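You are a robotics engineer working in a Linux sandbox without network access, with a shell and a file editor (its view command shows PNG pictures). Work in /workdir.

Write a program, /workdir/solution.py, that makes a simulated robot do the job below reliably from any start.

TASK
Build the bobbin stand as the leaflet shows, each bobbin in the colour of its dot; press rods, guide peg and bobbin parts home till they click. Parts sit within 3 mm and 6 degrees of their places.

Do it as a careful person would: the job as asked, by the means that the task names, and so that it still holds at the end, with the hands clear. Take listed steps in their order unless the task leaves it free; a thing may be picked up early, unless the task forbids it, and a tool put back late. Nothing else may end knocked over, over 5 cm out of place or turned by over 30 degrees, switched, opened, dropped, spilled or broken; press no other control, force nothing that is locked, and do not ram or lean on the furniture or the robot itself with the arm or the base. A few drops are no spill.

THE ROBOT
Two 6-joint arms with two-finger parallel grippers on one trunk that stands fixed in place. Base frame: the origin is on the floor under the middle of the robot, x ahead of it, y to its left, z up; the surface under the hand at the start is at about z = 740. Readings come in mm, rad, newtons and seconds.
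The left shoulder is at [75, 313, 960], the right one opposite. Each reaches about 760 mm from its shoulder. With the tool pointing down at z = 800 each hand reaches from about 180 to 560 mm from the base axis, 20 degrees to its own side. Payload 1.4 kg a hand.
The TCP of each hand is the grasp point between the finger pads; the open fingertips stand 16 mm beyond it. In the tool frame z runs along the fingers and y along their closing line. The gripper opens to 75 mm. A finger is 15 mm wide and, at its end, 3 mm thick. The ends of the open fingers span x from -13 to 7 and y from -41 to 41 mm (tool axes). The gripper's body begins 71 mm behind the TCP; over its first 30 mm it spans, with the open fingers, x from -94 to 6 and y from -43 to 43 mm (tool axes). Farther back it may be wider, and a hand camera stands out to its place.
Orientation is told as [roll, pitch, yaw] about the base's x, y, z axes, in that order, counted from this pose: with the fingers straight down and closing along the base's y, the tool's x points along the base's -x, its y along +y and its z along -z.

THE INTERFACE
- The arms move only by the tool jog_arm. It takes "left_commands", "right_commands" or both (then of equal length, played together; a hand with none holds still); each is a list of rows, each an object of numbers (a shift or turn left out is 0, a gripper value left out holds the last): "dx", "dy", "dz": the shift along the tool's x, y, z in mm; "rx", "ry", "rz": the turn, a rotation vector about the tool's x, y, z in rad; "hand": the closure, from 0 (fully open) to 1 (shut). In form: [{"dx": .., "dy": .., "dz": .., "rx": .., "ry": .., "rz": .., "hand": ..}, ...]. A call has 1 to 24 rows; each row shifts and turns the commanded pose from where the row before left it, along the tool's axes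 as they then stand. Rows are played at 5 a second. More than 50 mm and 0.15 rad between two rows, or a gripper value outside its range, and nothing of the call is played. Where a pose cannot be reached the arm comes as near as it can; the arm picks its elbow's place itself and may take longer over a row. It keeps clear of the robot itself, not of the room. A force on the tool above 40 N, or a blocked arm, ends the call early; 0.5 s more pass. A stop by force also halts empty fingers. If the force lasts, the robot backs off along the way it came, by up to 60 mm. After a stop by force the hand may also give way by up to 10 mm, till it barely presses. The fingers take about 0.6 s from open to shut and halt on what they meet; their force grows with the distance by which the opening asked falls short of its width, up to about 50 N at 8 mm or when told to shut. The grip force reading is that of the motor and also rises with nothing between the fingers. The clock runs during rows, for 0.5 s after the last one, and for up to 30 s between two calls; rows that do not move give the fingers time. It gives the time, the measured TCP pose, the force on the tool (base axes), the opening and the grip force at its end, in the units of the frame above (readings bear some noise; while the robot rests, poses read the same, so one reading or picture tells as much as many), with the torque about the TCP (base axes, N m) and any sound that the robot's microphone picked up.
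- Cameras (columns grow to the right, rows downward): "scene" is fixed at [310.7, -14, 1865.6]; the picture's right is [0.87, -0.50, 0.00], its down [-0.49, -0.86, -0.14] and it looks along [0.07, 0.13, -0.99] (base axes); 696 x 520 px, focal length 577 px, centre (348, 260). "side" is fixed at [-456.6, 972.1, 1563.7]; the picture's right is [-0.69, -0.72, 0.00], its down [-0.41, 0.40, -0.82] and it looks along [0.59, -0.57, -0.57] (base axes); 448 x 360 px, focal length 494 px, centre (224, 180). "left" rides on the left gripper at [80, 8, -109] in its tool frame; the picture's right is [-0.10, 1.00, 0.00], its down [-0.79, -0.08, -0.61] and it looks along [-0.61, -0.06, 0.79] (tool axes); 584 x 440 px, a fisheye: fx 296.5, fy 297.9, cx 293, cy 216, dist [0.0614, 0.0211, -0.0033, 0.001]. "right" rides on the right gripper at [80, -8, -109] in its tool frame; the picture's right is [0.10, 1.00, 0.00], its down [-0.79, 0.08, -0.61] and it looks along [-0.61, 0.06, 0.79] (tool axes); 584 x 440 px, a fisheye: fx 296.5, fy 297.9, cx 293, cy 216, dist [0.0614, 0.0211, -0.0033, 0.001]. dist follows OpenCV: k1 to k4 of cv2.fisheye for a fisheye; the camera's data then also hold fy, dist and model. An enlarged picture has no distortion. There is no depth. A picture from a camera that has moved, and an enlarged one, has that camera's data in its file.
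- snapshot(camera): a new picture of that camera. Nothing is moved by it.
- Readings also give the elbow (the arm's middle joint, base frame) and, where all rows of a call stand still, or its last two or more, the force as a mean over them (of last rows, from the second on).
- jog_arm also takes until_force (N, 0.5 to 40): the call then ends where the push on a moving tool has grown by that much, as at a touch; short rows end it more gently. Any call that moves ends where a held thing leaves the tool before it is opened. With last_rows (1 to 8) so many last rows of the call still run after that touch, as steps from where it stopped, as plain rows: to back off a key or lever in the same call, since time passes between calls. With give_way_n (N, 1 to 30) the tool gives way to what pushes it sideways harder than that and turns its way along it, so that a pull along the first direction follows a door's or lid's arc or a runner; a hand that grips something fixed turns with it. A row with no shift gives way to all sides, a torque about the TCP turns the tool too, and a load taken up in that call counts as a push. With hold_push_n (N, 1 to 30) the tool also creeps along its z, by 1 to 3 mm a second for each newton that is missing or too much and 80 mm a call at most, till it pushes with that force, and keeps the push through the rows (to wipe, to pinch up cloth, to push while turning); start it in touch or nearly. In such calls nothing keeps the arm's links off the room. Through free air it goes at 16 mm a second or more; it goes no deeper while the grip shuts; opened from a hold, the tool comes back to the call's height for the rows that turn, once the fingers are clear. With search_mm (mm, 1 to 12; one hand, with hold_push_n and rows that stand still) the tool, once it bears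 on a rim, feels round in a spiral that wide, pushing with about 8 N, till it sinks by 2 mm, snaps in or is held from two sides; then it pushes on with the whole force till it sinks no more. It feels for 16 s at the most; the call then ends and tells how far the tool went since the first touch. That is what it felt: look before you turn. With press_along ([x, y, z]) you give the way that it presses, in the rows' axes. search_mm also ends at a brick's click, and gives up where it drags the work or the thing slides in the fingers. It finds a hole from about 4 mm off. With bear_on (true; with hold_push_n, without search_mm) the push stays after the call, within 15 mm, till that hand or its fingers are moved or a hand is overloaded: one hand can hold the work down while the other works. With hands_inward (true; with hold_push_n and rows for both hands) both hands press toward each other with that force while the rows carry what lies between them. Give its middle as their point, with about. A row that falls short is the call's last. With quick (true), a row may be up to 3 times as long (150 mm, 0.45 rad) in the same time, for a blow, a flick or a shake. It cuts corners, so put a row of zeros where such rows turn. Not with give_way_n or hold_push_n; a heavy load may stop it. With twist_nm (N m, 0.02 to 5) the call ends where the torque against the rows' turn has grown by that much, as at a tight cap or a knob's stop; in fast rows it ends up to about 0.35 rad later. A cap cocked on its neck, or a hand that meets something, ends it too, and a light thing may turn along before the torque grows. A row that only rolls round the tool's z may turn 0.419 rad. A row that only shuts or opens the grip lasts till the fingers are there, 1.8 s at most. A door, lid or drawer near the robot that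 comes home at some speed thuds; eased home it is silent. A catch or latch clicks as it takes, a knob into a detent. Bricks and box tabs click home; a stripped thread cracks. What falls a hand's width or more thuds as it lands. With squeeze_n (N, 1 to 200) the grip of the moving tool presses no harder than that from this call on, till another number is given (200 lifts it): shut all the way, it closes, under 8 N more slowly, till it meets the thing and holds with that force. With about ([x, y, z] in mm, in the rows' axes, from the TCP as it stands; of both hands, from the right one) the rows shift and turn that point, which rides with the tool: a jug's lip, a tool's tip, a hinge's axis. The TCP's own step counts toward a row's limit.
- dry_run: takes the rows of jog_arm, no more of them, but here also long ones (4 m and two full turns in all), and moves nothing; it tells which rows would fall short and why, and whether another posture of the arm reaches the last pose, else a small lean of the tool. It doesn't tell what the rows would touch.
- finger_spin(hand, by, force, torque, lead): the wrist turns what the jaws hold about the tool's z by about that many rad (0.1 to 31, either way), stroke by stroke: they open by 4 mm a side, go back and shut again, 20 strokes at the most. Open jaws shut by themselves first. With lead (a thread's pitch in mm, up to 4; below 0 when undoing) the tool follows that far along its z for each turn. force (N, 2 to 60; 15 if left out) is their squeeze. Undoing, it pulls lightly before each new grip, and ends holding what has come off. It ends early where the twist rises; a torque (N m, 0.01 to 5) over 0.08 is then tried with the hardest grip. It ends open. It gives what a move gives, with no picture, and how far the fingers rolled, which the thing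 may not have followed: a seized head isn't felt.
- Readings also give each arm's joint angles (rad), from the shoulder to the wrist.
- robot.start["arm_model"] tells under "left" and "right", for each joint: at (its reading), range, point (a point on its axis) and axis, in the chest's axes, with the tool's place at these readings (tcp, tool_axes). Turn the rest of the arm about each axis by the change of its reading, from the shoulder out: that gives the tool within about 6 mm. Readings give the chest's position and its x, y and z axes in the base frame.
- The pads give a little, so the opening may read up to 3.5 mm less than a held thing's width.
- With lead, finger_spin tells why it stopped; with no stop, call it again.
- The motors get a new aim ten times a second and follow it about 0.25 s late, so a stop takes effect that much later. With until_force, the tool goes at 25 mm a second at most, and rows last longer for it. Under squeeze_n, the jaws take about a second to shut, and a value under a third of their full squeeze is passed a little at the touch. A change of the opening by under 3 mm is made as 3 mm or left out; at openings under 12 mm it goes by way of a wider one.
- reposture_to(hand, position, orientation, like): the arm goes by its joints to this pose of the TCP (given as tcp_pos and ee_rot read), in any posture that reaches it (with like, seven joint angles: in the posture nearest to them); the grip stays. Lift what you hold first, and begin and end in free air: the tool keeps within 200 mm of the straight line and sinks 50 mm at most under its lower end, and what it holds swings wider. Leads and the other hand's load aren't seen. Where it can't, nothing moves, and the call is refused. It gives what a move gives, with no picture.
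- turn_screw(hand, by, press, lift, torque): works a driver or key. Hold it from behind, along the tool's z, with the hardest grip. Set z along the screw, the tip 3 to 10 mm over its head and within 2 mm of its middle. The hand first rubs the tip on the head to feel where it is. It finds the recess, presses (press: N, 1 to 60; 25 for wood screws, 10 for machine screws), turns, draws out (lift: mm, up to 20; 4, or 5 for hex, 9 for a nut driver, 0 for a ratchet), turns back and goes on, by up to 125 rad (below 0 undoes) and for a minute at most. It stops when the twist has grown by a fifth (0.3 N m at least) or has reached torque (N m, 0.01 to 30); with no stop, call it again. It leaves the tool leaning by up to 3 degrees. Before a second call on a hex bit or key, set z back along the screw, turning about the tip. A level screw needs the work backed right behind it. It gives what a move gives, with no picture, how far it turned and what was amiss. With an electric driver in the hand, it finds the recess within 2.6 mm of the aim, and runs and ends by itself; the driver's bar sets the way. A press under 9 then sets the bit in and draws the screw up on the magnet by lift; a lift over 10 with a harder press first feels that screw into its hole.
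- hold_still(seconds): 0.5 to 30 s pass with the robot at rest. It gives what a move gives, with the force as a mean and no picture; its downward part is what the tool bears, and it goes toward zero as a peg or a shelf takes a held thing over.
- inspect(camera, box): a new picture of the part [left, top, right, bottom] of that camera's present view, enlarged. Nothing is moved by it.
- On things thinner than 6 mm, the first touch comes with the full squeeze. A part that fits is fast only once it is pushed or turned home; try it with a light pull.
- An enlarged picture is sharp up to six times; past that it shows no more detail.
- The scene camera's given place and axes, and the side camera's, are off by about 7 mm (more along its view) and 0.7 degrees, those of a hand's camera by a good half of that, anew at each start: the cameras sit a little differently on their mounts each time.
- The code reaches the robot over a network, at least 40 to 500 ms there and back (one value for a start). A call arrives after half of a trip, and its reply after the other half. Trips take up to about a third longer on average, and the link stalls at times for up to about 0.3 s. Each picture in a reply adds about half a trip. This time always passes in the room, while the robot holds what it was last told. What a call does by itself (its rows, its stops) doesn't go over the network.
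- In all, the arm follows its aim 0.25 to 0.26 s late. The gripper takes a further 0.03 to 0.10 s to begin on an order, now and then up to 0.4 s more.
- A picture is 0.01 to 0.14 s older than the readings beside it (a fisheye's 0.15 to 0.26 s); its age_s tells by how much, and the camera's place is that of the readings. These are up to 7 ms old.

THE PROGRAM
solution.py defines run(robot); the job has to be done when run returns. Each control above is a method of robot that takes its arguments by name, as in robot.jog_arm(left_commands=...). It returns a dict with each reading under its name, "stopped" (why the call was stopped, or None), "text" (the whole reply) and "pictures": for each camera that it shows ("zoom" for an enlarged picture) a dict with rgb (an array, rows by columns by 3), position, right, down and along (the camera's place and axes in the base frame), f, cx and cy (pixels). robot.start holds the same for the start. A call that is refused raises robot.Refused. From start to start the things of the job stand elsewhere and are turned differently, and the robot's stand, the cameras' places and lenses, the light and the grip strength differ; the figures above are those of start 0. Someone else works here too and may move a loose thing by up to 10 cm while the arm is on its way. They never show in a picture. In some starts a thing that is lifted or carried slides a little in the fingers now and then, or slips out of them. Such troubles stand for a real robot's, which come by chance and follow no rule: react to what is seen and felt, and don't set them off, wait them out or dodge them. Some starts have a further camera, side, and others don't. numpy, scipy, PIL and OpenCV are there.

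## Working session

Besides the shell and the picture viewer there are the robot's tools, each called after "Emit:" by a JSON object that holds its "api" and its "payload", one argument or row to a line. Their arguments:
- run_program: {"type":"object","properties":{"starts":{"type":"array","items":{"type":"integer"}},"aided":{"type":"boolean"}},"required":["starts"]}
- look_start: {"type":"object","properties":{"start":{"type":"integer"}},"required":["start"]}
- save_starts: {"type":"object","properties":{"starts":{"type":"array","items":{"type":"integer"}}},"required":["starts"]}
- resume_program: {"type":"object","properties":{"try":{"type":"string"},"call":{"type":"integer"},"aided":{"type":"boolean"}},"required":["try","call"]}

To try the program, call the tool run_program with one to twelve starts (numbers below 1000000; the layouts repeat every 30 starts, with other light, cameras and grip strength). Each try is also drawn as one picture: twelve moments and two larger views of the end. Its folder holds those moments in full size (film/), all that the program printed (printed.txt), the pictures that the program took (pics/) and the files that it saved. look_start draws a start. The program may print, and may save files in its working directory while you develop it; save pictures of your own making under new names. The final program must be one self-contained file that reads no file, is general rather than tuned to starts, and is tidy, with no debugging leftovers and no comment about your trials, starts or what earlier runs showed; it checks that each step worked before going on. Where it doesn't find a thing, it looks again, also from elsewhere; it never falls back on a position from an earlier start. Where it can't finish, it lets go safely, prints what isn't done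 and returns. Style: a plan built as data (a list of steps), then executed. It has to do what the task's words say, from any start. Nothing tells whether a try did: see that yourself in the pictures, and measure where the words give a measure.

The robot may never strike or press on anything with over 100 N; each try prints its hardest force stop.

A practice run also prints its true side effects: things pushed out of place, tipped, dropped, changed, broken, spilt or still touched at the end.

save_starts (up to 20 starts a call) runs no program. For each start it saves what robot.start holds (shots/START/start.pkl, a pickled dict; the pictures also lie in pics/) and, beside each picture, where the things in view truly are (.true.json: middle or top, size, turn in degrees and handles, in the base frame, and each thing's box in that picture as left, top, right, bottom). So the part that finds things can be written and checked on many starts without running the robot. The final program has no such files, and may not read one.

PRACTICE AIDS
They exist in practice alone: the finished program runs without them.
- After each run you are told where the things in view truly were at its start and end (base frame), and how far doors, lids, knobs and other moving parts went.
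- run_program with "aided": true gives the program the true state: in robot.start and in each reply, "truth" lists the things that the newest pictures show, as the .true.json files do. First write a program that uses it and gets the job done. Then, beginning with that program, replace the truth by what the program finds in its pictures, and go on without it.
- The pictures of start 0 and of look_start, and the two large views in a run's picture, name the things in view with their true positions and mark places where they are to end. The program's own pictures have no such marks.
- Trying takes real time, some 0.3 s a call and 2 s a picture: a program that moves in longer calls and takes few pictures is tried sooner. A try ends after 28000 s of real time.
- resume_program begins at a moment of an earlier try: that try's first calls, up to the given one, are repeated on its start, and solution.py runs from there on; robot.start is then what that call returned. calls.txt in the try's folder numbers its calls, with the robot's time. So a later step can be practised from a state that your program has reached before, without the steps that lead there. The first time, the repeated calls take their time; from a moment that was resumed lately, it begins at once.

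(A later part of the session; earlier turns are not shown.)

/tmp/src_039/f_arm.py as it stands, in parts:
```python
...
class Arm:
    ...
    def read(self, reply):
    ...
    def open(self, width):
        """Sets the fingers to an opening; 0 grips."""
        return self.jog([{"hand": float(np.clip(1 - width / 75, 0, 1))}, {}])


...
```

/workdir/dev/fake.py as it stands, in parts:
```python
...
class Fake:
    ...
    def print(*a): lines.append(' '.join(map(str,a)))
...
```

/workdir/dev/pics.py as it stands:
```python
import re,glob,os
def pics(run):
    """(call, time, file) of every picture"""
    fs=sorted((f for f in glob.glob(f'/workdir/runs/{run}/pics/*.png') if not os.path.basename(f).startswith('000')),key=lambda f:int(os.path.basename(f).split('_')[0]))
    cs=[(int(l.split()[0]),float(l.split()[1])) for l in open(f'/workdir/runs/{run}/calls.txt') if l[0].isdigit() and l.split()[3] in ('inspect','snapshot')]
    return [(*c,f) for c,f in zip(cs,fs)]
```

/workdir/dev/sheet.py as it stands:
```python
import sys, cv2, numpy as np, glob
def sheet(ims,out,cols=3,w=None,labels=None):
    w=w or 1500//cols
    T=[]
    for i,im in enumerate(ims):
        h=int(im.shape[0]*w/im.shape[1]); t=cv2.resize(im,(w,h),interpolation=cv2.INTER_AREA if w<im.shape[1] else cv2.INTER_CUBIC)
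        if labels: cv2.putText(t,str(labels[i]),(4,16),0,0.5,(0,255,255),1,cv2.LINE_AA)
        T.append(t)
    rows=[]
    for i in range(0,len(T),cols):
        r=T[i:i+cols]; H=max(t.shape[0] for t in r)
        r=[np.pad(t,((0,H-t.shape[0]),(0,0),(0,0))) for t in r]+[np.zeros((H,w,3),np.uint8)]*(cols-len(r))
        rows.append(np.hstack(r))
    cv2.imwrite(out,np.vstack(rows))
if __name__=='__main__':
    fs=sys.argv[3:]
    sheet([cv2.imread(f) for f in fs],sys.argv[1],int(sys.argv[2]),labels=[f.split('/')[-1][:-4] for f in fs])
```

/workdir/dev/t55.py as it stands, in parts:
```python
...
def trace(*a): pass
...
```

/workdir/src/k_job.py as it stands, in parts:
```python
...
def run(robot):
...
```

```bash
cd /workdir && for s in 3 6 9 12 14 15 16 17 18 19; do echo "--- $s"; grep -B9 "TROUBLE something is in the way" runs/039_start$s/trace.txt | grep -v "followed\|pic\|FACT" | sed 's/  */ /g; s/\[ /[/g' | cut -c1-90 | awk '/^settle/{n++; last=$0; next} {if(n){print "   (" n "x) " last; n=0} if($0!="--") print}' | head -7; done
```

```text
--- 3
   (9x) settle [-1.37 -3.37 2.89 0.44 -0.49 0.11] 4.64
TROUBLE something is in the way of the right hand
   (9x) settle [-2.36 -4.55 2.55 0.32 -0.23 0.08] 5.72
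TROUBLE something is in the way of the right hand
   (2x) settle [0.16 1.27 -1.03 -0.21 -0.15 -0.28] 1.64
sharpen rail 0.96 0.98 280 [0.09 -0.7 -0.3 -0.09 0.12 -0.06]
   (5x) settle [-1.96 -0.85 4.17 0.32 -0.26 0.3 ] 4.69
--- 6
 in hand [1.41 -1.08 -1.1 -0.14 1.13 -0.06]
 offset [[1.6 1.86 15.55]] [1.16 0.2 ]
   (6x) settle [8.43 0.8 6.17 3.64 -1.98 -1.38] 10.67
TROUBLE something is in the way of the left hand
 in hand [-1.32 -0.61 -0.5 -0.28 0.25 -0.05]
 offset [[-0.1 -0.62 16.14]] [0.94 0.3 ]
   (6x) settle [10.45 2.29 16.22 0.98 -2.04 -0.33] 21.75
--- 9
 in hand [0.85 -0.15 0.55 -0.08 -0.07 0.04]
 offset [[-0.3 0.26 9.67]] [-0.44 -0.3 ]
   (6x) settle [-7.28 0.1 -8.33 -1.04 1.87 1.47] 12.63
TROUBLE something is in the way of the left hand
   (1x) settle [0.78 1.4 -0.16 -0.38 -0.11 -0.07] 1.61
sharpen teal end 0.84 0.83 994 [-0.15 -0.35 -0.51 -0.05 0.05 3.79]
   (6x) settle [-2.74 -0.47 -3.36 0.1 -0.45 -0.98] 4.36
--- 12
 in hand [-0.01 2.08 0.42 1.47 1.22 0.68]
 offset [[0.72 0.17 12.6 ]] [-2.2 2.72]
   (6x) settle [8.77 -1.72 1.26 -4.5 -2.25 2.72] 8.34
TROUBLE something is in the way of the left hand
 in hand [-0.21 -0.13 -0.78 0.14 -0.14 0.21]
 offset [[0.36 0. 13.92]] [0.08 -0.08]
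   (6x) settle [6.79 0.28 13.88 0.5 0.87 0.66] 16.75
--- 14
 in hand [0.25 1.14 0.73 0.01 -0.05 -0.19]
 offset [[-0.07 -0.77 11.82]] [-1.24 0.24]
   (6x) settle [-0.92 0.73 -3.82 -3.63 -0.21 0.37] 5.27
TROUBLE something is in the way of the left hand
   (1x) settle [1.06 -0.49 0.24 0.43 0.52 -0.04] 1.19
sharpen purple end 0.55 0.54 1002 [0.79 0.46 0.64 0.09 -0.35 -2.17]
   (6x) settle [2.47 -0.92 5.13 0.92 1.14 -0.48] 5.77
--- 15
 in hand [-0.11 0.09 -0.06 -0.1 -0.03 -0.12]
 offset [[-0. -0.6 13.99]] [-0.58 0.02]
   (6x) settle [0.3 -2.83 2.74 -0.05 -0.02 0.21] 4.05
TROUBLE something is in the way of the left hand
 in hand [0.96 0.43 0.26 0.65 -0.12 -0.5 ]
 offset [[0.77 -0.37 11.47]] [-2.7 0.12]
   (6x) settle [-6.48 -1.81 -8.29 -1.82 3.87 4.31] 12.36
--- 16
 in hand [0.31 -0.17 0.34 0.19 -0.54 0.22]
 offset [[0.14 0.61 11.48]] [-1.66 0.03]
   (6x) settle [-3.63 0.16 -3.79 0.2 7.13 3.6 ] 5.58
TROUBLE something is in the way of the left hand
--- 17
   (1x) settle [-0.56 -1.31 -0.05 0.16 0.03 0.09] 1.42
sharpen guide peg 0.66 0.39 199 [-0.72 1.26 -0.53 0.21 -0.11 -0. ]
   (5x) settle [4.58 -1.31 -0.24 0.05 0.7 -0.77] 4.77
TROUBLE something is in the way of the right hand
 in hand [0.33 -0.02 0.14 -0.32 0.08 -0.48]
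 offset [[-0.39 0.2 12.2 ]] [0.12 0.2 ]
   (6x) settle [-2.28 -0.03 -5.13 -0.21 -0.03 -0.09] 6.09
--- 18
 in hand [-0.05 0.05 0.47 -0.09 0.08 -0.07]
 offset [[0.24 0.34 12.95]] [0.23 -0.17]
   (6x) settle [0.12 0.26 -3.89 -0.21 -0.53 -0.03] 4.13
TROUBLE something is in the way of the left hand
--- 19
 in hand [0.57 -0.81 -2.63 -0.1 -0.88 0.37]
 offset [[0.61 0.04 15.13]] [-1.7 -2.6]
   (6x) settle [-9.27 0.63 12.49 2.09 3.4 -0.19] 16.01
TROUBLE something is in the way of the right hand
 bear 2.0 0.0 [-0.37 -0.13 -0.03] [-0.05 -0.45 0.25] False
 turn on 3 1.04 0.26 -1 1.04 0.49
   (6x) settle [4.49 1.67 3.28 -0.57 0.86 0.47] 5.8
```

```bash
cd /workdir && for s in 6 9 15 18; do echo "--- $s"; grep -m1 -B26 "TROUBLE something is in the way of the left" runs/039_start$s/trace.txt | grep -v "pic\|FACT\|^  dip\|^  bear" | sed 's/  */ /g; s/\[ /[/g' | cut -c1-130 | tail -16; done; sed -n '/^def leeway/,/^$/p;/^LIMITS/,+3p' src/a_geometry.py
```

```text
--- 6
watch -1.34 1294 [524.33 -64.42 946.51]
 followed [0. -7. 8. -9. 8. 9.]
measure 0.75 888 0.97 327 [-0. 0.4 -0.5 0.1 -0. 0. ] [-0.4 -1. 2.4 -0.1 0. -0.1]
 in hand [0.5 -0.28 -0.29 0.11 -0.09 0.2 ]
 offset [[0.82 0.72 16.76]] [0.08 -0.36]
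watch 0.12 0 [522.8 -61.21 945.48]
measure 0.5 860 0.95 322 [-0.6 -0. 0.6 -0.1 -0.1 0.1] [-0. 0.1 -0.3 0.1 -0. -0. ]
 in hand [1.41 -1.08 -1.1 -0.14 1.13 -0.06]
 offset [[1.6 1.86 15.55]] [1.16 0.2 ]
settle [8.82 0.8 5.26 3.14 -1.41 -2.09] 10.44
settle [8.54 1.15 5.86 3.49 -1.67 -1.74] 10.58
settle [8.18 0.86 5.82 3.6 -1.98 -1.49] 10.24
settle [8.34 0.65 6.3 3.48 -1.99 -1.32] 10.72
settle [8.37 0.6 6.17 3.48 -1.99 -1.32] 10.64
settle [8.43 0.8 6.17 3.64 -1.98 -1.38] 10.67
TROUBLE something is in the way of the left hand
--- 9
 turn on 13 1.04 1.04 1 0.0 0.21
watch -0.15 0 [353.06 -178.33 951.27]
measure 0.75 864 0.85 217 [1.1 -0.3 0.5 0.1 0.1 0.3] [-0. 0.4 -0.1 -0.1 0. 0. ]
 in hand [0.27 -0.01 0.01 0.06 -0.09 -0.2 ]
 offset [[0.03 0.23 9.31]] [-0.15 -0.02]
watch 0.89 0 [352.68 -178.47 951.34]
measure 0.64 873 0.85 204 [-0.2 0. 0.5 -0. -0.2 0. ] [0.1 0. -0.1 0. -0. -0. ]
 in hand [0.85 -0.15 0.55 -0.08 -0.07 0.04]
 offset [[-0.3 0.26 9.67]] [-0.44 -0.3 ]
settle [-6.74 1.19 -7.96 0.04 1.79 0.39] 12.05
settle [-6.46 0.42 -8.48 -0.07 2.44 0.81] 12.17
settle [-7.18 0.38 -8.72 -0.18 2.37 0.94] 12.76
settle [-7.71 0.73 -8.02 -0.79 2.42 1.23] 12.52
settle [-7.3 0.03 -8.3 -0.89 2.19 1.45] 12.52
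settle [-7.28 0.1 -8.33 -1.04 1.87 1.47] 12.63
TROUBLE something is in the way of the left hand
--- 15
 turn on 13 1.04 0.39 -1 0.0 0.21
watch 0.05 0 [424.61 -49.41 928.9 ]
measure 0.79 922 1.0 161 [-0.5 -0.4 0.1 0.1 -0.1 0. ] [-0.2 0.1 0.1 0. 0. -0. ]
 in hand [-0.05 0.02 0.09 -0.08 0.03 -0.05]
 offset [[-0.06 -0.54 14.01]] [-0.6 -0.04]
watch 1.09 0 [424.66 -49.16 929.02]
measure 0.8 924 0.99 154 [0. 0. 0. 0. -0. 0.] [0.1 0.2 -0.2 0. -0. -0. ]
 in hand [-0.11 0.09 -0.06 -0.1 -0.03 -0.12]
 offset [[-0. -0.6 13.99]] [-0.58 0.02]
settle [0.71 -0.76 1.99 0.12 0.06 -0.19] 2.47
settle [0.85 -0.86 2.43 0.15 0.07 -0.11] 2.93
settle [0.94 -0.88 2.52 0.16 0.07 -0.11] 3.04
settle [0.95 -0.91 2.53 0.17 0.08 -0.12] 3.07
settle [-0.18 -2.08 1.97 -0.09 -0.02 0.27] 2.93
settle [0.3 -2.83 2.74 -0.05 -0.02 0.21] 4.05
TROUBLE something is in the way of the left hand
--- 18
 turn on 13 0.52 1.04 1 0.0 0.21
watch 0.26 0 [395.59 -199.89 929.79]
measure 0.63 959 0.98 210 [0.3 -0.4 -0.9 0.1 -0. 0. ] [0.1 0.2 -0.5 -0.1 -0.1 0. ]
 in hand [-0.02 -0.04 0.28 -0.05 -0.04 -0.03]
 offset [[0.26 0.38 12.92]] [0.11 -0.17]
watch 1.3 0 [395.36 -200.38 929.93]
measure 0.65 966 0.98 188 [0.1 -0. -0.2 0. -0. 0. ] [0. -0. 0.1 -0. -0. -0. ]
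 in hand [-0.05 0.05 0.47 -0.09 0.08 -0.07]
 offset [[0.24 0.34 12.95]] [0.23 -0.17]
settle [0.87 0.47 -1.15 0.11 -0.06 -0.18] 1.75
settle [0.16 0.43 -3.96 0.03 -0.24 -0.23] 4.25
settle [-0.02 0.25 -4.4 0.17 -0.26 -0.23] 4.67
settle [-0.07 0.26 -4.38 0.06 -0.27 -0.24] 4.66
settle [0.1 0.26 -3.93 0.06 -0.28 -0.25] 4.2
settle [0.12 0.26 -3.89 -0.21 -0.53 -0.03] 4.13
TROUBLE something is in the way of the left hand
def leeway(q):
    """How far (rad) a posture is from the joints' ends and from the stretched elbow."""
    room = np.minimum(np.minimum(q - LOW, HIGH - q).min(-1), q[..., 2] - KINK - 0.2)
    return np.nan_to_num(room, nan=-1.0)
```

```bash
cd /workdir && for s in 9 6; do echo "--- $s"; grep -m1 -B32 "TROUBLE something is in the way of the left" runs/039_start$s/trace.txt | sed 's/  */ /g; s/\[ /[/g' | grep -v "^ pic" | cut -c1-130 | head -24; done; sed -n '/^class Guide/,/def dip/p' src/j_hands.py | sed -n '/def sink/,$p'
```

```text
--- 9
 in hand [0.09 -0.02 0.11 0.01 -0.04 -0.03]
 offset [[-0.51 0.04 9.86]] [0.18 -0.23]
settle [-2.68 0.43 -4.2 0.15 0.01 -0. ] 5.25
settle [-2.43 0.69 -3.55 0.21 -0.12 -0.14] 4.63
settle [-2.82 1.04 -3.86 0.06 0.01 0.12] 5.14
settle [-2.48 0.32 -4.17 0.08 -0. 0.16] 5.12
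settle [-2.09 -0.41 -4.37 0.3 0.07 0.33] 5.12
settle [-1.95 0.66 -2.26 0.09 0.14 0.33] 3.26
 dip 6.0 3.97 [1. 0.8 0.7]
 dip 2.0 0.21 [0.4 0.1 1.2]
 bear 4 0.0 [-0.63 -1.2 -0.04] [-0.17 0.28 6.31] False
FACT teal bear4 flip 1 rel 4.0 h 0.0 corez 0.0 yaws -72.0 -119.0 -25.0 tilt 180 0 read -0.0 False
 bear 2.0 0.0 [0.09 -0.53 0.52] [0.19 -0.16 3.02] False
 turn on 13 1.04 1.04 1 0.0 0.21
watch -0.15 0 [353.06 -178.33 951.27]
measure 0.75 864 0.85 217 [1.1 -0.3 0.5 0.1 0.1 0.3] [-0. 0.4 -0.1 -0.1 0. 0. ]
 in hand [0.27 -0.01 0.01 0.06 -0.09 -0.2 ]
 offset [[0.03 0.23 9.31]] [-0.15 -0.02]
FACT teal turned@13 flip 1 rel 17.0 h 9.0 corez 0.0 yaws -72.0 -119.0 -12.0 tilt 180 0 read 9.5 False
watch 0.89 0 [352.68 -178.47 951.34]
measure 0.64 873 0.85 204 [-0.2 0. 0.5 -0. -0.2 0. ] [0.1 0. -0.1 0. -0. -0. ]
 in hand [0.85 -0.15 0.55 -0.08 -0.07 0.04]
 offset [[-0.3 0.26 9.67]] [-0.44 -0.3 ]
settle [-6.74 1.19 -7.96 0.04 1.79 0.39] 12.05
--- 6
settle [3.54 0.06 1.42 0.23 0.04 0.06] 3.87
settle [2.27 0.52 1.19 0.28 0.03 -0.09] 2.69
settle [2.23 0.52 1.17 0.28 0.02 -0.09] 2.64
settle [2.62 0.46 1.08 0.28 -0.06 0.17] 2.88
settle [2.27 0.54 1.23 0.23 -0.07 0.06] 2.67
settle [2.23 0.55 1.24 0.22 -0.08 0.06] 2.64
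 dip 6.0 9.19 [1. -0.1 -0.2]
 bear 1.5 2 [0.38 1.04 7.42] [1.35 -0.77 -0.02] False
 bear 5 2 [-0.5 0.3 0.06] [0.94 -0.92 1.7 ] False
 bear 2.0 0.0 [0.39 1.27 -0.28] [0.63 -0.74 -0.33] False
 bear 4 0.0 [0.42 1.87 -0.14] [-0.56 -0.03 2.32] False
FACT teal bear4 flip 1 rel 8.0 h 0.0 corez 0.0 yaws 176.0 174.0 -88.0 tilt 180 0 read -0.1 False
 bear 2.0 0.0 [0.34 1.46 -0.37] [0.62 -0.65 0.54] False
 turn on 13 0.39 1.04 1 0.0 0.21
watch -1.34 1294 [524.33 -64.42 946.51]
 followed [0. -7. 8. -9. 8. 9.]
measure 0.75 888 0.97 327 [-0. 0.4 -0.5 0.1 -0. 0. ] [-0.4 -1. 2.4 -0.1 0. -0.1]
 in hand [0.5 -0.28 -0.29 0.11 -0.09 0.2 ]
 offset [[0.82 0.72 16.76]] [0.08 -0.36]
FACT teal turned@13 flip 1 rel 20.0 h 17.0 corez 0.0 yaws 176.0 174.0 -76.0 tilt 180 1 read 16.6 False
watch 0.12 0 [522.8 -61.21 945.48]
measure 0.5 860 0.95 322 [-0.6 -0. 0.6 -0.1 -0.1 0.1] [-0. 0.1 -0.3 0.1 -0. -0. ]
 in hand [1.41 -1.08 -1.1 -0.14 1.13 -0.06]
 offset [[1.6 1.86 15.55]] [1.16 0.2 ]
    def sink(self, height):
        """Goes down to a height, looking again whenever the part meets with resistance."""
        for _ in range(5):
            if self.height() < height + 4 or not self.arm.straight(self.tool(height), step=12, until_force=12)["stopped"]:
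                return
            self.look(self.height())
        raise Trouble(f"the {self.part} catches on its way down")

    def thread(self, height):
        """Brings the foot past a rim at a height, pecking round about if it catches."""
        arm = self.arm
        self.watch(height)
        if height + 12 < self.height() < height + HOVER + 10:
            self.look(height)
        self.sink(height + 6)
        for attempt, aside in enumerate(PECKS):
            if attempt % 2 == 0 or attempt == 1:
                self.look(height)
            arm.settle(self.tool(height + 2.5, aside), 1.0, apply(arm.load.pose, self.feet))
            if self.dip(height, aside):
                return
            check(arm.straight(self.tool(height + 5, aside), step=4))
        raise Trouble(f"the {self.part} does not go in")

    def dip(self, rim, aside):
```

```bash
cd /workdir && grep -m1 -B22 "TROUBLE something is in the way of the left" runs/039_start9/trace.txt | grep "pic "; grep -m1 -A12 "TROUBLE something is in the way of the left" runs/039_start9/trace.txt | cut -c1-130; python - <<'E'
import sys,json; sys.path.insert(0,'/workdir/dev')
from pics import *
import subprocess,re
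n=[int(x) for x in re.findall(r'pic (\d+)',open('/workdir/runs/039_start9/trace.txt').read().split('TROUBLE something is in the way of the left')[0])][-2:]
print(n); subprocess.run(['python','dev/sheet.py','/tmp/s.png','1']+[glob.glob(f'runs/039_start9/v{k:03d}_*')[0] for k in n])
import cv2,numpy as np
cv2.imwrite('/tmp/s.png',cv2.resize(np.vstack([cv2.imread(glob.glob(f'runs/039_start9/v{k:03d}_*')[0])[:584,:2336] for k in n]),None,fx=.65,fy=.65,interpolation=cv2.INTER_AREA))
E
```

```text
   pic 124
   pic 125
TROUBLE something is in the way of the left hand
  followed [-4. -2. -1.  3. -6. -3.]
!! 1622.3 None stopped in row 1 (left hand): the force on the tool changed by as much as was asked; the commanded pose now lies on
plank 0.9 71
  followed [  5. -18.  -5.  13.  15.   3.]
plank 0.95 168
  plank moved by 0.81
=== teal end right -0.12 19 19 seat 1630.9
  followed [ 1. -3.  3. -4.  9.  1.]
round 0.84 140 [-5.11 -1.06  1.93]
sharpen teal end 0.67 0.67 501 [ 0.03  0.11 -0.15  0.32  0.02  2.79]
   pic 126
settle [-1.03 -0.45  1.25 -0.48  0.17  0.31] 1.67
[124, 125]
```

View /tmp/s.png

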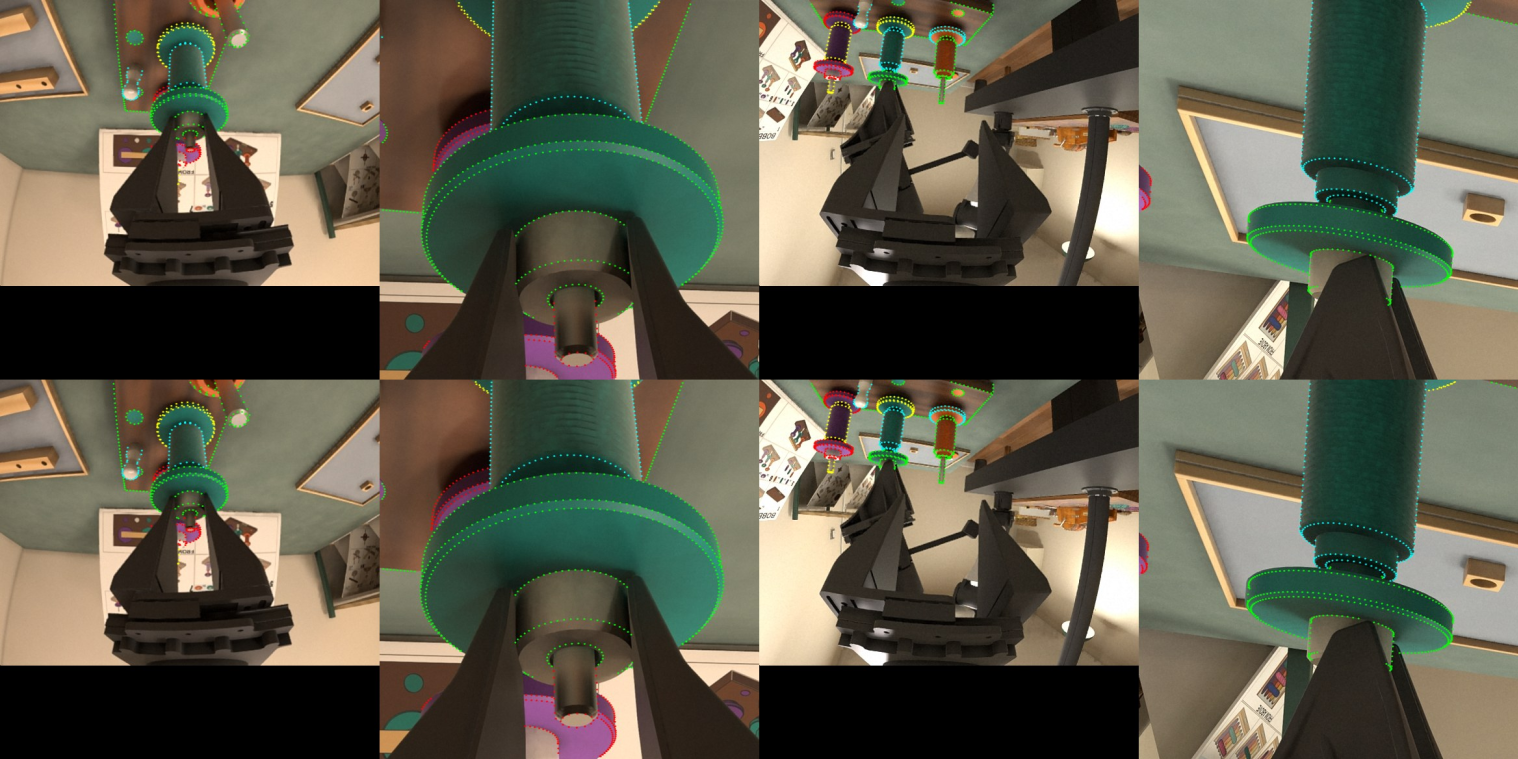

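```bash
cd /workdir; wc -l src/*.py; ls dev | head -100
```

```text
   165 src/a_geometry.py
   179 src/b_shapes.py
   171 src/c_vision.py
    74 src/d_model.py
    91 src/e_room.py
   199 src/f_arm.py
   133 src/g_find.py
    29 src/gg_yarn.py
   185 src/h_plan.py
    20 src/hh_lies.py
   471 src/i_bench.py
   313 src/j_hands.py
   227 src/k_job.py
  2257 total
__pycache__
base.py
cal.pkl
e1.py
e2.py
e3.py
e4.py
ed.py
fake.py
lib.py
models.pkl
pics.py
plot.py
sheet.py
t1.py
t10.py
t11.py
t12.py
t13.py
t14.py
t15.py
t16.py
t17.py
t18.py
t19.py
t2.py
t20.py
t21.py
t22.py
t23.py
t24.py
t25.py
t26.py
t27.py
t28.py
t29.py
t3.py
t30.py
t31.py
t32.py
t33.py
t34.py
t35.py
t36.py
t37.py
t4.py
t40.py
t41.py
t42.py
t43.py
t44.py
t45.py
t46.py
t47.py
t48.py
t5.py
t50.py
t51.py
t52.py
t53.py
t54.py
t55.py
t56.py
t57.py
t58.py
t6.py
t7.py
t8.py
t9.py
trace.py
truth.py
vis.py
x1.py
x10.py
x11.py
x12.py
x13.py
x14.py
x2.py
x3.py
x4.py
x5.py
x6.py
x7.py
x8.py
x9.py
xt.py
```

```bash
cd /workdir; cat src/j_hands.py
```

```text
# --------------------------------------------------- taking and fitting parts

PECKS = np.r_[[(0, 0), (0, 0)], ring(1.1, n=3), ring(2.0, n=4)]
STAR = np.r_[[(0, 0)], ring(1, n=6)[[0, 3, 1, 4, 2, 5]], [(0, 0)]] @ np.eye(2, 3)
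STROKE, LIGHT_PUSH = 0.52, 2.0


class Hand:
    """What an arm does with a part."""

    def __init__(self, bench, arm):
        self.bench, self.arm = bench, arm

    def where(self):
        """The held part's pose by the arm's readings."""
        return self.arm.tool @ self.arm.load.pose

    def take(self, part, move, rise):
        arm, bench = self.arm, self.bench
        part.pose, hold = move.pick.tool @ move.grasp.pose, inv(move.grasp.pose)
        arm.open(move.pick.opening)
        bench.make_room(arm, move.pick.tool, shift(0, 0, rise) @ move.pick.tool)
        ready = move.pick.tool @ shift(0, 0, -BACK_OFF)
        bench.travel(arm, ready)
        self.make_sure(part, hold)
        try:
            self.approach(part, hold)
            arm.open(0)
            trace("grip", arm.width, arm.force)  #dev
            if not -5 < arm.width - move.grasp.width < 3:
                raise Trouble(f"the grip on the {part} is {arm.width:.0f} mm wide")
        except Trouble:
            part.lost = True
            arm.open(move.pick.opening)
            arm.straight(ready, step=8)
            raise
        arm.held, arm.load = part, Load(part.shape, inv(arm.tool) @ part.pose)
        check(arm.straight(shift(0, 0, rise) @ arm.tool, step=5))
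        self.feel()

    def make_sure(self, part, hold):
        """Checks from nearby that a part and those around it lie as they did when the hold was planned."""
        planned = part.pose
        self.bench.relocate(self.arm, part)
        if norm(untwist(inv(planned) @ part.pose)[3:]) > 0.12 or leeway(self.arm.model.rough(part.pose @ hold)) < 0.03:
            raise Trouble(f"the {part} lies otherwise than it seemed")

    def approach(self, part, hold):
        """Brings the open fingers around a part, looking again as they get nearer."""
        arm = self.arm
        arm.settle(part.pose @ hold @ shift(0, 0, -24), 2.0)
        self.bench.sharpen(arm, part, 2, 3)
        arm.settle(part.pose @ hold @ shift(0, 0, -9), 1.3)
        arm.settle(part.pose @ hold, 1.0, tries=4)

    def feel(self):
        """Finds how the held part sits in the fingers."""
        arm, probes = self.arm, []
        self.check_grip()
        at = self.where()
        view = arm.look(apply(at, arm.load.shape.corners))
        for wide in (1, 3, 6):
            latitude = spread(np.array([2, 0.7, 2]) * wide, np.array([1.5, 4, 1.5]) * wide, arm.tool[:3, :3])
            probes.append(Body(arm.load.shape, at, latitude, inv(arm.load.pose)[:3, 3]))
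            align([view], probes[-1:], reaches=(16 + 8 * wide, 8, 3, 2), search=True)
            trace("feel", probes[-1].match, probes[-1].seen, deg(untwist(inv(arm.tool) @ probes[-1].pose @ inv(arm.load.pose))))  #dev
            if probes[-1].match > 0.65:
                break
        best = max(probes, key=lambda probe: probe.match - 0.08 * probes.index(probe))
        show("feel", [view], [best])  #dev
        if best.match > 0.3:
            arm.load = Load(arm.load.shape, inv(arm.tool) @ best.pose)

    def check_grip(self):
        if self.arm.width < 3:
            raise Trouble(f"the {self.arm.held} has slipped from the fingers")

    def set_down(self, tool, opening, rise):
        """Lets go of the held part at a pose of the tool."""
        arm, part = self.arm, self.arm.held
        self.bench.make_room(arm, tool)
        self.bench.travel(arm, shift(0, 0, rise) @ tool)
        self.check_grip()
        arm.straight(shift(0, 0, -2.5) @ tool, step=4, rest=1)
        part.pose, part.views = tool @ arm.load.pose, []
        self.release(opening)

    def release(self, opening):
        arm = self.arm
        arm.open(opening)
        arm.held = arm.load = None
        check(arm.straight(arm.tool @ shift(0, 0, -12), step=4))
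        check(arm.straight(arm.tool @ shift(0, 0, 12 - BACK_OFF), step=12))


class Guide:
    """Leads a held part down onto its seat. Heights count from the seat."""

    def __init__(self, hand, step, planned):
        self.hand, self.bench, self.arm, self.part = hand, hand.bench, hand.arm, hand.arm.held
        self.step, self.planned, self.gates = step, planned, [gate - step.seat[2] for gate in step.gates]
        self.foot = UP * self.part.kind.height * (planned[2, 2] < 0)
        self.feet = self.foot + np.outer((-88, 88) if self.part.kind is RAIL_KIND else (0,), EX)
        self.seat, self.clicks, self.way, self.force = apply(planned, self.foot), self.arm.rig.clicks, 0, 0
        self.part.pose = planned

    @property
    def clicked(self):
        return self.arm.rig.clicks > self.clicks

    def goal(self, height, aside=(0, 0)):
        turn = self.planned[:3, :3]
        if self.part.kind is not RAIL_KIND:
            turn = swing(self.part.pose[:3, 2], self.planned[:3, 2]) @ self.part.pose[:3, :3]
        return pose(turn, self.seat + (*aside, height) - turn @ self.foot)

    def tool(self, height, aside=(0, 0)):
        return self.goal(height, aside) @ inv(self.arm.load.pose)

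    def offset(self):
        """Where the foot is, counted from the seat."""
        return apply(self.hand.where(), self.foot) - self.seat

    def height(self):
        return self.offset()[2]

    def passes(self, height):
        """The poses that the tool will pass or aim at from a height on."""
        arm, home = self.arm, self.tool(0)
        strained = arm.model.strained(arm.posture(home), apply(arm.load.pose, self.foot), -0.8 * self.step.force * UP)
        way_down = [self.tool(h) for h in np.linspace(height, 0, int(height / 45) + 2)]
        return [*way_down, arm.model.tool(strained), home @ shift(0, 0, -BACK_OFF)]

    def hover(self):
        top = self.tool(self.gates[0] + HOVER)
        self.bench.make_room(self.arm, *self.passes(self.gates[0] + HOVER))
        self.bench.travel(self.arm, top)
        self.hand.feel()

    def watch(self, height):
        """Has the other hand look at where the foot comes to a height."""
        across = 12 * unit(self.arm.tool[:3, 0] * (1, 1, 0))
        mouths = apply(self.goal(height), self.feet)
        points = np.array([mouth + side * across + up * UP for mouth in mouths for side in (-1, 1) for up in (2, 12, 24)])
        self.bench.watch(self.arm.other, points, self.passes(height + 4))

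    def look(self, height):
        """Measures with both hands' cameras where the part is in the fingers and over the stand."""
        arm = self.arm
        for again in (False, True):
            if again:
                self.hand.feel()
            self.hand.check_grip()
            focus = np.r_[apply(self.hand.where(), self.part.shape.corners), apply(self.goal(height - 20), self.feet)]
            probe = self.bench.measure(self.part, self.hand.where(), focus)
            if probe.match > 0.45:
                break
        else:
            raise Trouble(f"the {self.part} is not to be seen in the fingers")
        trace("  in hand", deg(untwist(inv(arm.tool) @ probe.pose @ inv(arm.load.pose))))  #dev
        self.part.pose, arm.load = probe.pose, Load(probe.shape, inv(arm.tool) @ probe.pose)
        trace("  offset", apply(probe.pose, self.feet) - apply(self.planned, self.feet), np.degrees(probe.pose[:2, 2]))  #dev

    def sink(self, height):
        """Goes down to a height, looking again whenever the part meets with resistance."""
        for _ in range(5):
            if self.height() < height + 4 or not self.arm.straight(self.tool(height), step=12, until_force=12)["stopped"]:
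                return
            self.look(self.height())
        raise Trouble(f"the {self.part} catches on its way down")

    def thread(self, height):
        """Brings the foot past a rim at a height, pecking round about if it catches."""
        arm = self.arm
        self.watch(height)
        if height + 12 < self.height() < height + HOVER + 10:
            self.look(height)
        self.sink(height + 6)
        for attempt, aside in enumerate(PECKS):
            if attempt % 2 == 0 or attempt == 1:
                self.look(height)
            arm.settle(self.tool(height + 2.5, aside), 1.0, apply(arm.load.pose, self.feet))
            if self.dip(height, aside):
                return
            check(arm.straight(self.tool(height + 5, aside), step=4))
        raise Trouble(f"the {self.part} does not go in")

    def dip(self, rim, aside):
        """Tries to get the foot past a rim, gently at first and then with a growing push; tells whether it did."""
        for depth in (4, 8):
            check(self.arm.straight(self.tool(rim - depth, aside), step=1.5))
            trace("  dip", rim - depth, self.height(), self.arm.force)  #dev
            if self.height() > rim - 1.5:
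                break
        if self.height() > rim - 5:
            for force, sway in ((1.5, 2), (5, 2), (8, 2.5)):
                if self.height() > rim - 5 and not self.clicked:
                    self.bear(force, sway, aside)
            self.ease()
        return self.height() < rim - 4 or self.clicked

    def bear(self, force, sway=0.0, aside=None):
        """Pushes the foot straight down, and sways it to all sides meanwhile (both in N)."""
        arm, offset = self.arm, self.offset()
        tool, foot = self.tool(offset[2], offset[:2] if aside is None else aside), apply(arm.load.pose, self.foot)
        if norm(offset[:2]) > 12:
            raise Trouble(f"the {self.part} is not over its place")
        if force > self.force and self.bench.room_to_press(arm, tool, foot, force) < 0:
            raise Trouble(f"there is no room to press the {self.part}")
        self.force = force
        check(arm.push(tool, foot, *((sway * STAR if sway else np.zeros((1, 3))) - force * UP)))
        trace("  bear", force, sway, self.offset(), arm.force, self.clicked)  #dev

    def ease(self):
        while self.force > LIGHT_PUSH:
            self.bear(max(self.force - 8, LIGHT_PUSH))

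    def press(self, sway):
        """Pushes the part home with a growing force and eases off again. A keyed part has to stand proud at first."""
        check(self.arm.straight(self.tool(max(self.height() - 12, 0)), step=3, rest=1))
        for force in range(4, self.step.force + 1, 4):
            if self.clicked or force == 8 and self.step.keyed and self.height() < 2.2:
                break
            self.bear(force, sway * (force <= 8))
        self.ease()

    def about(self, turn):
        return shift(*self.seat) @ flat(0, 0, 0, turn) @ shift(*-self.seat)

    def free_turn(self, way):
        """How far the hand can go round the seat one way."""
        clutter, model = self.bench.clutter(), self.arm.model
        for turn in np.linspace(0, 2 * STROKE, 9):
            tools = [self.about(way * (turn + STROKE / 4)) @ self.tool(height) for height in (0, 13)]
            if any(leeway(model.rough(T)) < 0.08 or clutter.slack(model, T, self.arm.width + 14, enough=2) < 1 for T in tools):
                break
        return turn

    def orbit(self, turn, height):
        self.part.pose = self.about(turn) @ self.part.pose
        check(self.arm.straight(self.tool(height), step=6))

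    def turn_on(self, height, stroke=STROKE):
        """Raises the part to a height and turns it on, from a new grip farther back if the hand has no room."""
        arm, rooms = self.arm, {way: self.free_turn(way) for way in (1, -1)}
        way = self.way = self.way or max(rooms, key=rooms.get)
        back = rooms[-way] * (rooms[way] < 0.7 * stroke)
        ahead = min(back + rooms[way], stroke)
        trace("  turn on", height, rooms[1], rooms[-1], way, back, ahead)  #dev
        self.bench.make_room(arm, *(self.about(way * turn) @ self.tool(0) for turn in np.linspace(-back, max(ahead - back, 0), 5)))
        if back:
            arm.open(arm.width + 14)
            try:
                self.orbit(-way * back, self.height())
                arm.settle(self.tool(0), 1.0)
            finally:
                arm.open(0)
            self.hand.feel()
        check(arm.straight(self.tool(height), step=3))
        self.orbit(way * ahead, height)
        self.watch(0)
        self.look(0)

    def lead(self):
        """Threads the part and presses it home. A keyed part that sinks in without a click is turned till its key takes."""
        jams = 0
        for attempt in itertools.count():
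            for gate in self.gates:
                if self.height() > gate - 3:
                    self.thread(gate)
            if self.height() > 20:
                self.watch(0)
                self.sink(12)
                self.look(0)
            self.press(sway=1.5 * jams)
            if self.clicked:
                return
            self.look(0)
            if self.height() > 1.5:
                jams += 1
            elif self.step.keyed and attempt < 7:
                self.turn_on(13 if attempt % 2 else 5.5)
            elif attempt or not self.step.clicks:
                return
            if jams == 3:
                break
        if self.height() > 2:
            raise Trouble(f"the {self.part} does not go home")

    def verify(self):
        """Checks by sight that a part which has been let go sits on its seat."""
        part, home = self.part, self.part.pose
        probe = self.bench.measure(part, home, apply(home, part.shape.corners))
        miss = norm(apply(probe.pose, self.feet) - apply(home, self.feet), axis=1).max()
        trace("verify", str(part), probe.match, miss, np.degrees(angle(probe.pose[:3, 2], home[:3, 2])))  #dev
        if probe.match < 0.4 or miss > 2.6 or angle(probe.pose[:3, 2], home[:3, 2]) > 0.09:
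            part.pose, part.lost = probe.pose, probe.match < 0.4
            raise Trouble(f"the {part} does not sit in its place")

    def break_off(self):
        """Lifts a part that is barely in clear of the stand; one that is threaded is lowered and let go."""
        arm, top = self.arm, self.gates[0]
        if norm(self.offset()[:2]) > 15 or self.height() > top + 12:
            return
        deep = self.height() < top - 9
        with contextlib.suppress(Trouble):
            arm.straight(arm.tool, step=5)
            arm.straight(shift(0, 0, (0 if deep else top + 15) - self.height()) @ arm.tool, step=5, until_force=8 if deep else 15)
        if self.height() < top - 2:
            self.part.pose, self.part.lost, self.part.views = self.hand.where(), self.height() > 12, []
            self.hand.release(arm.width + 14)
```

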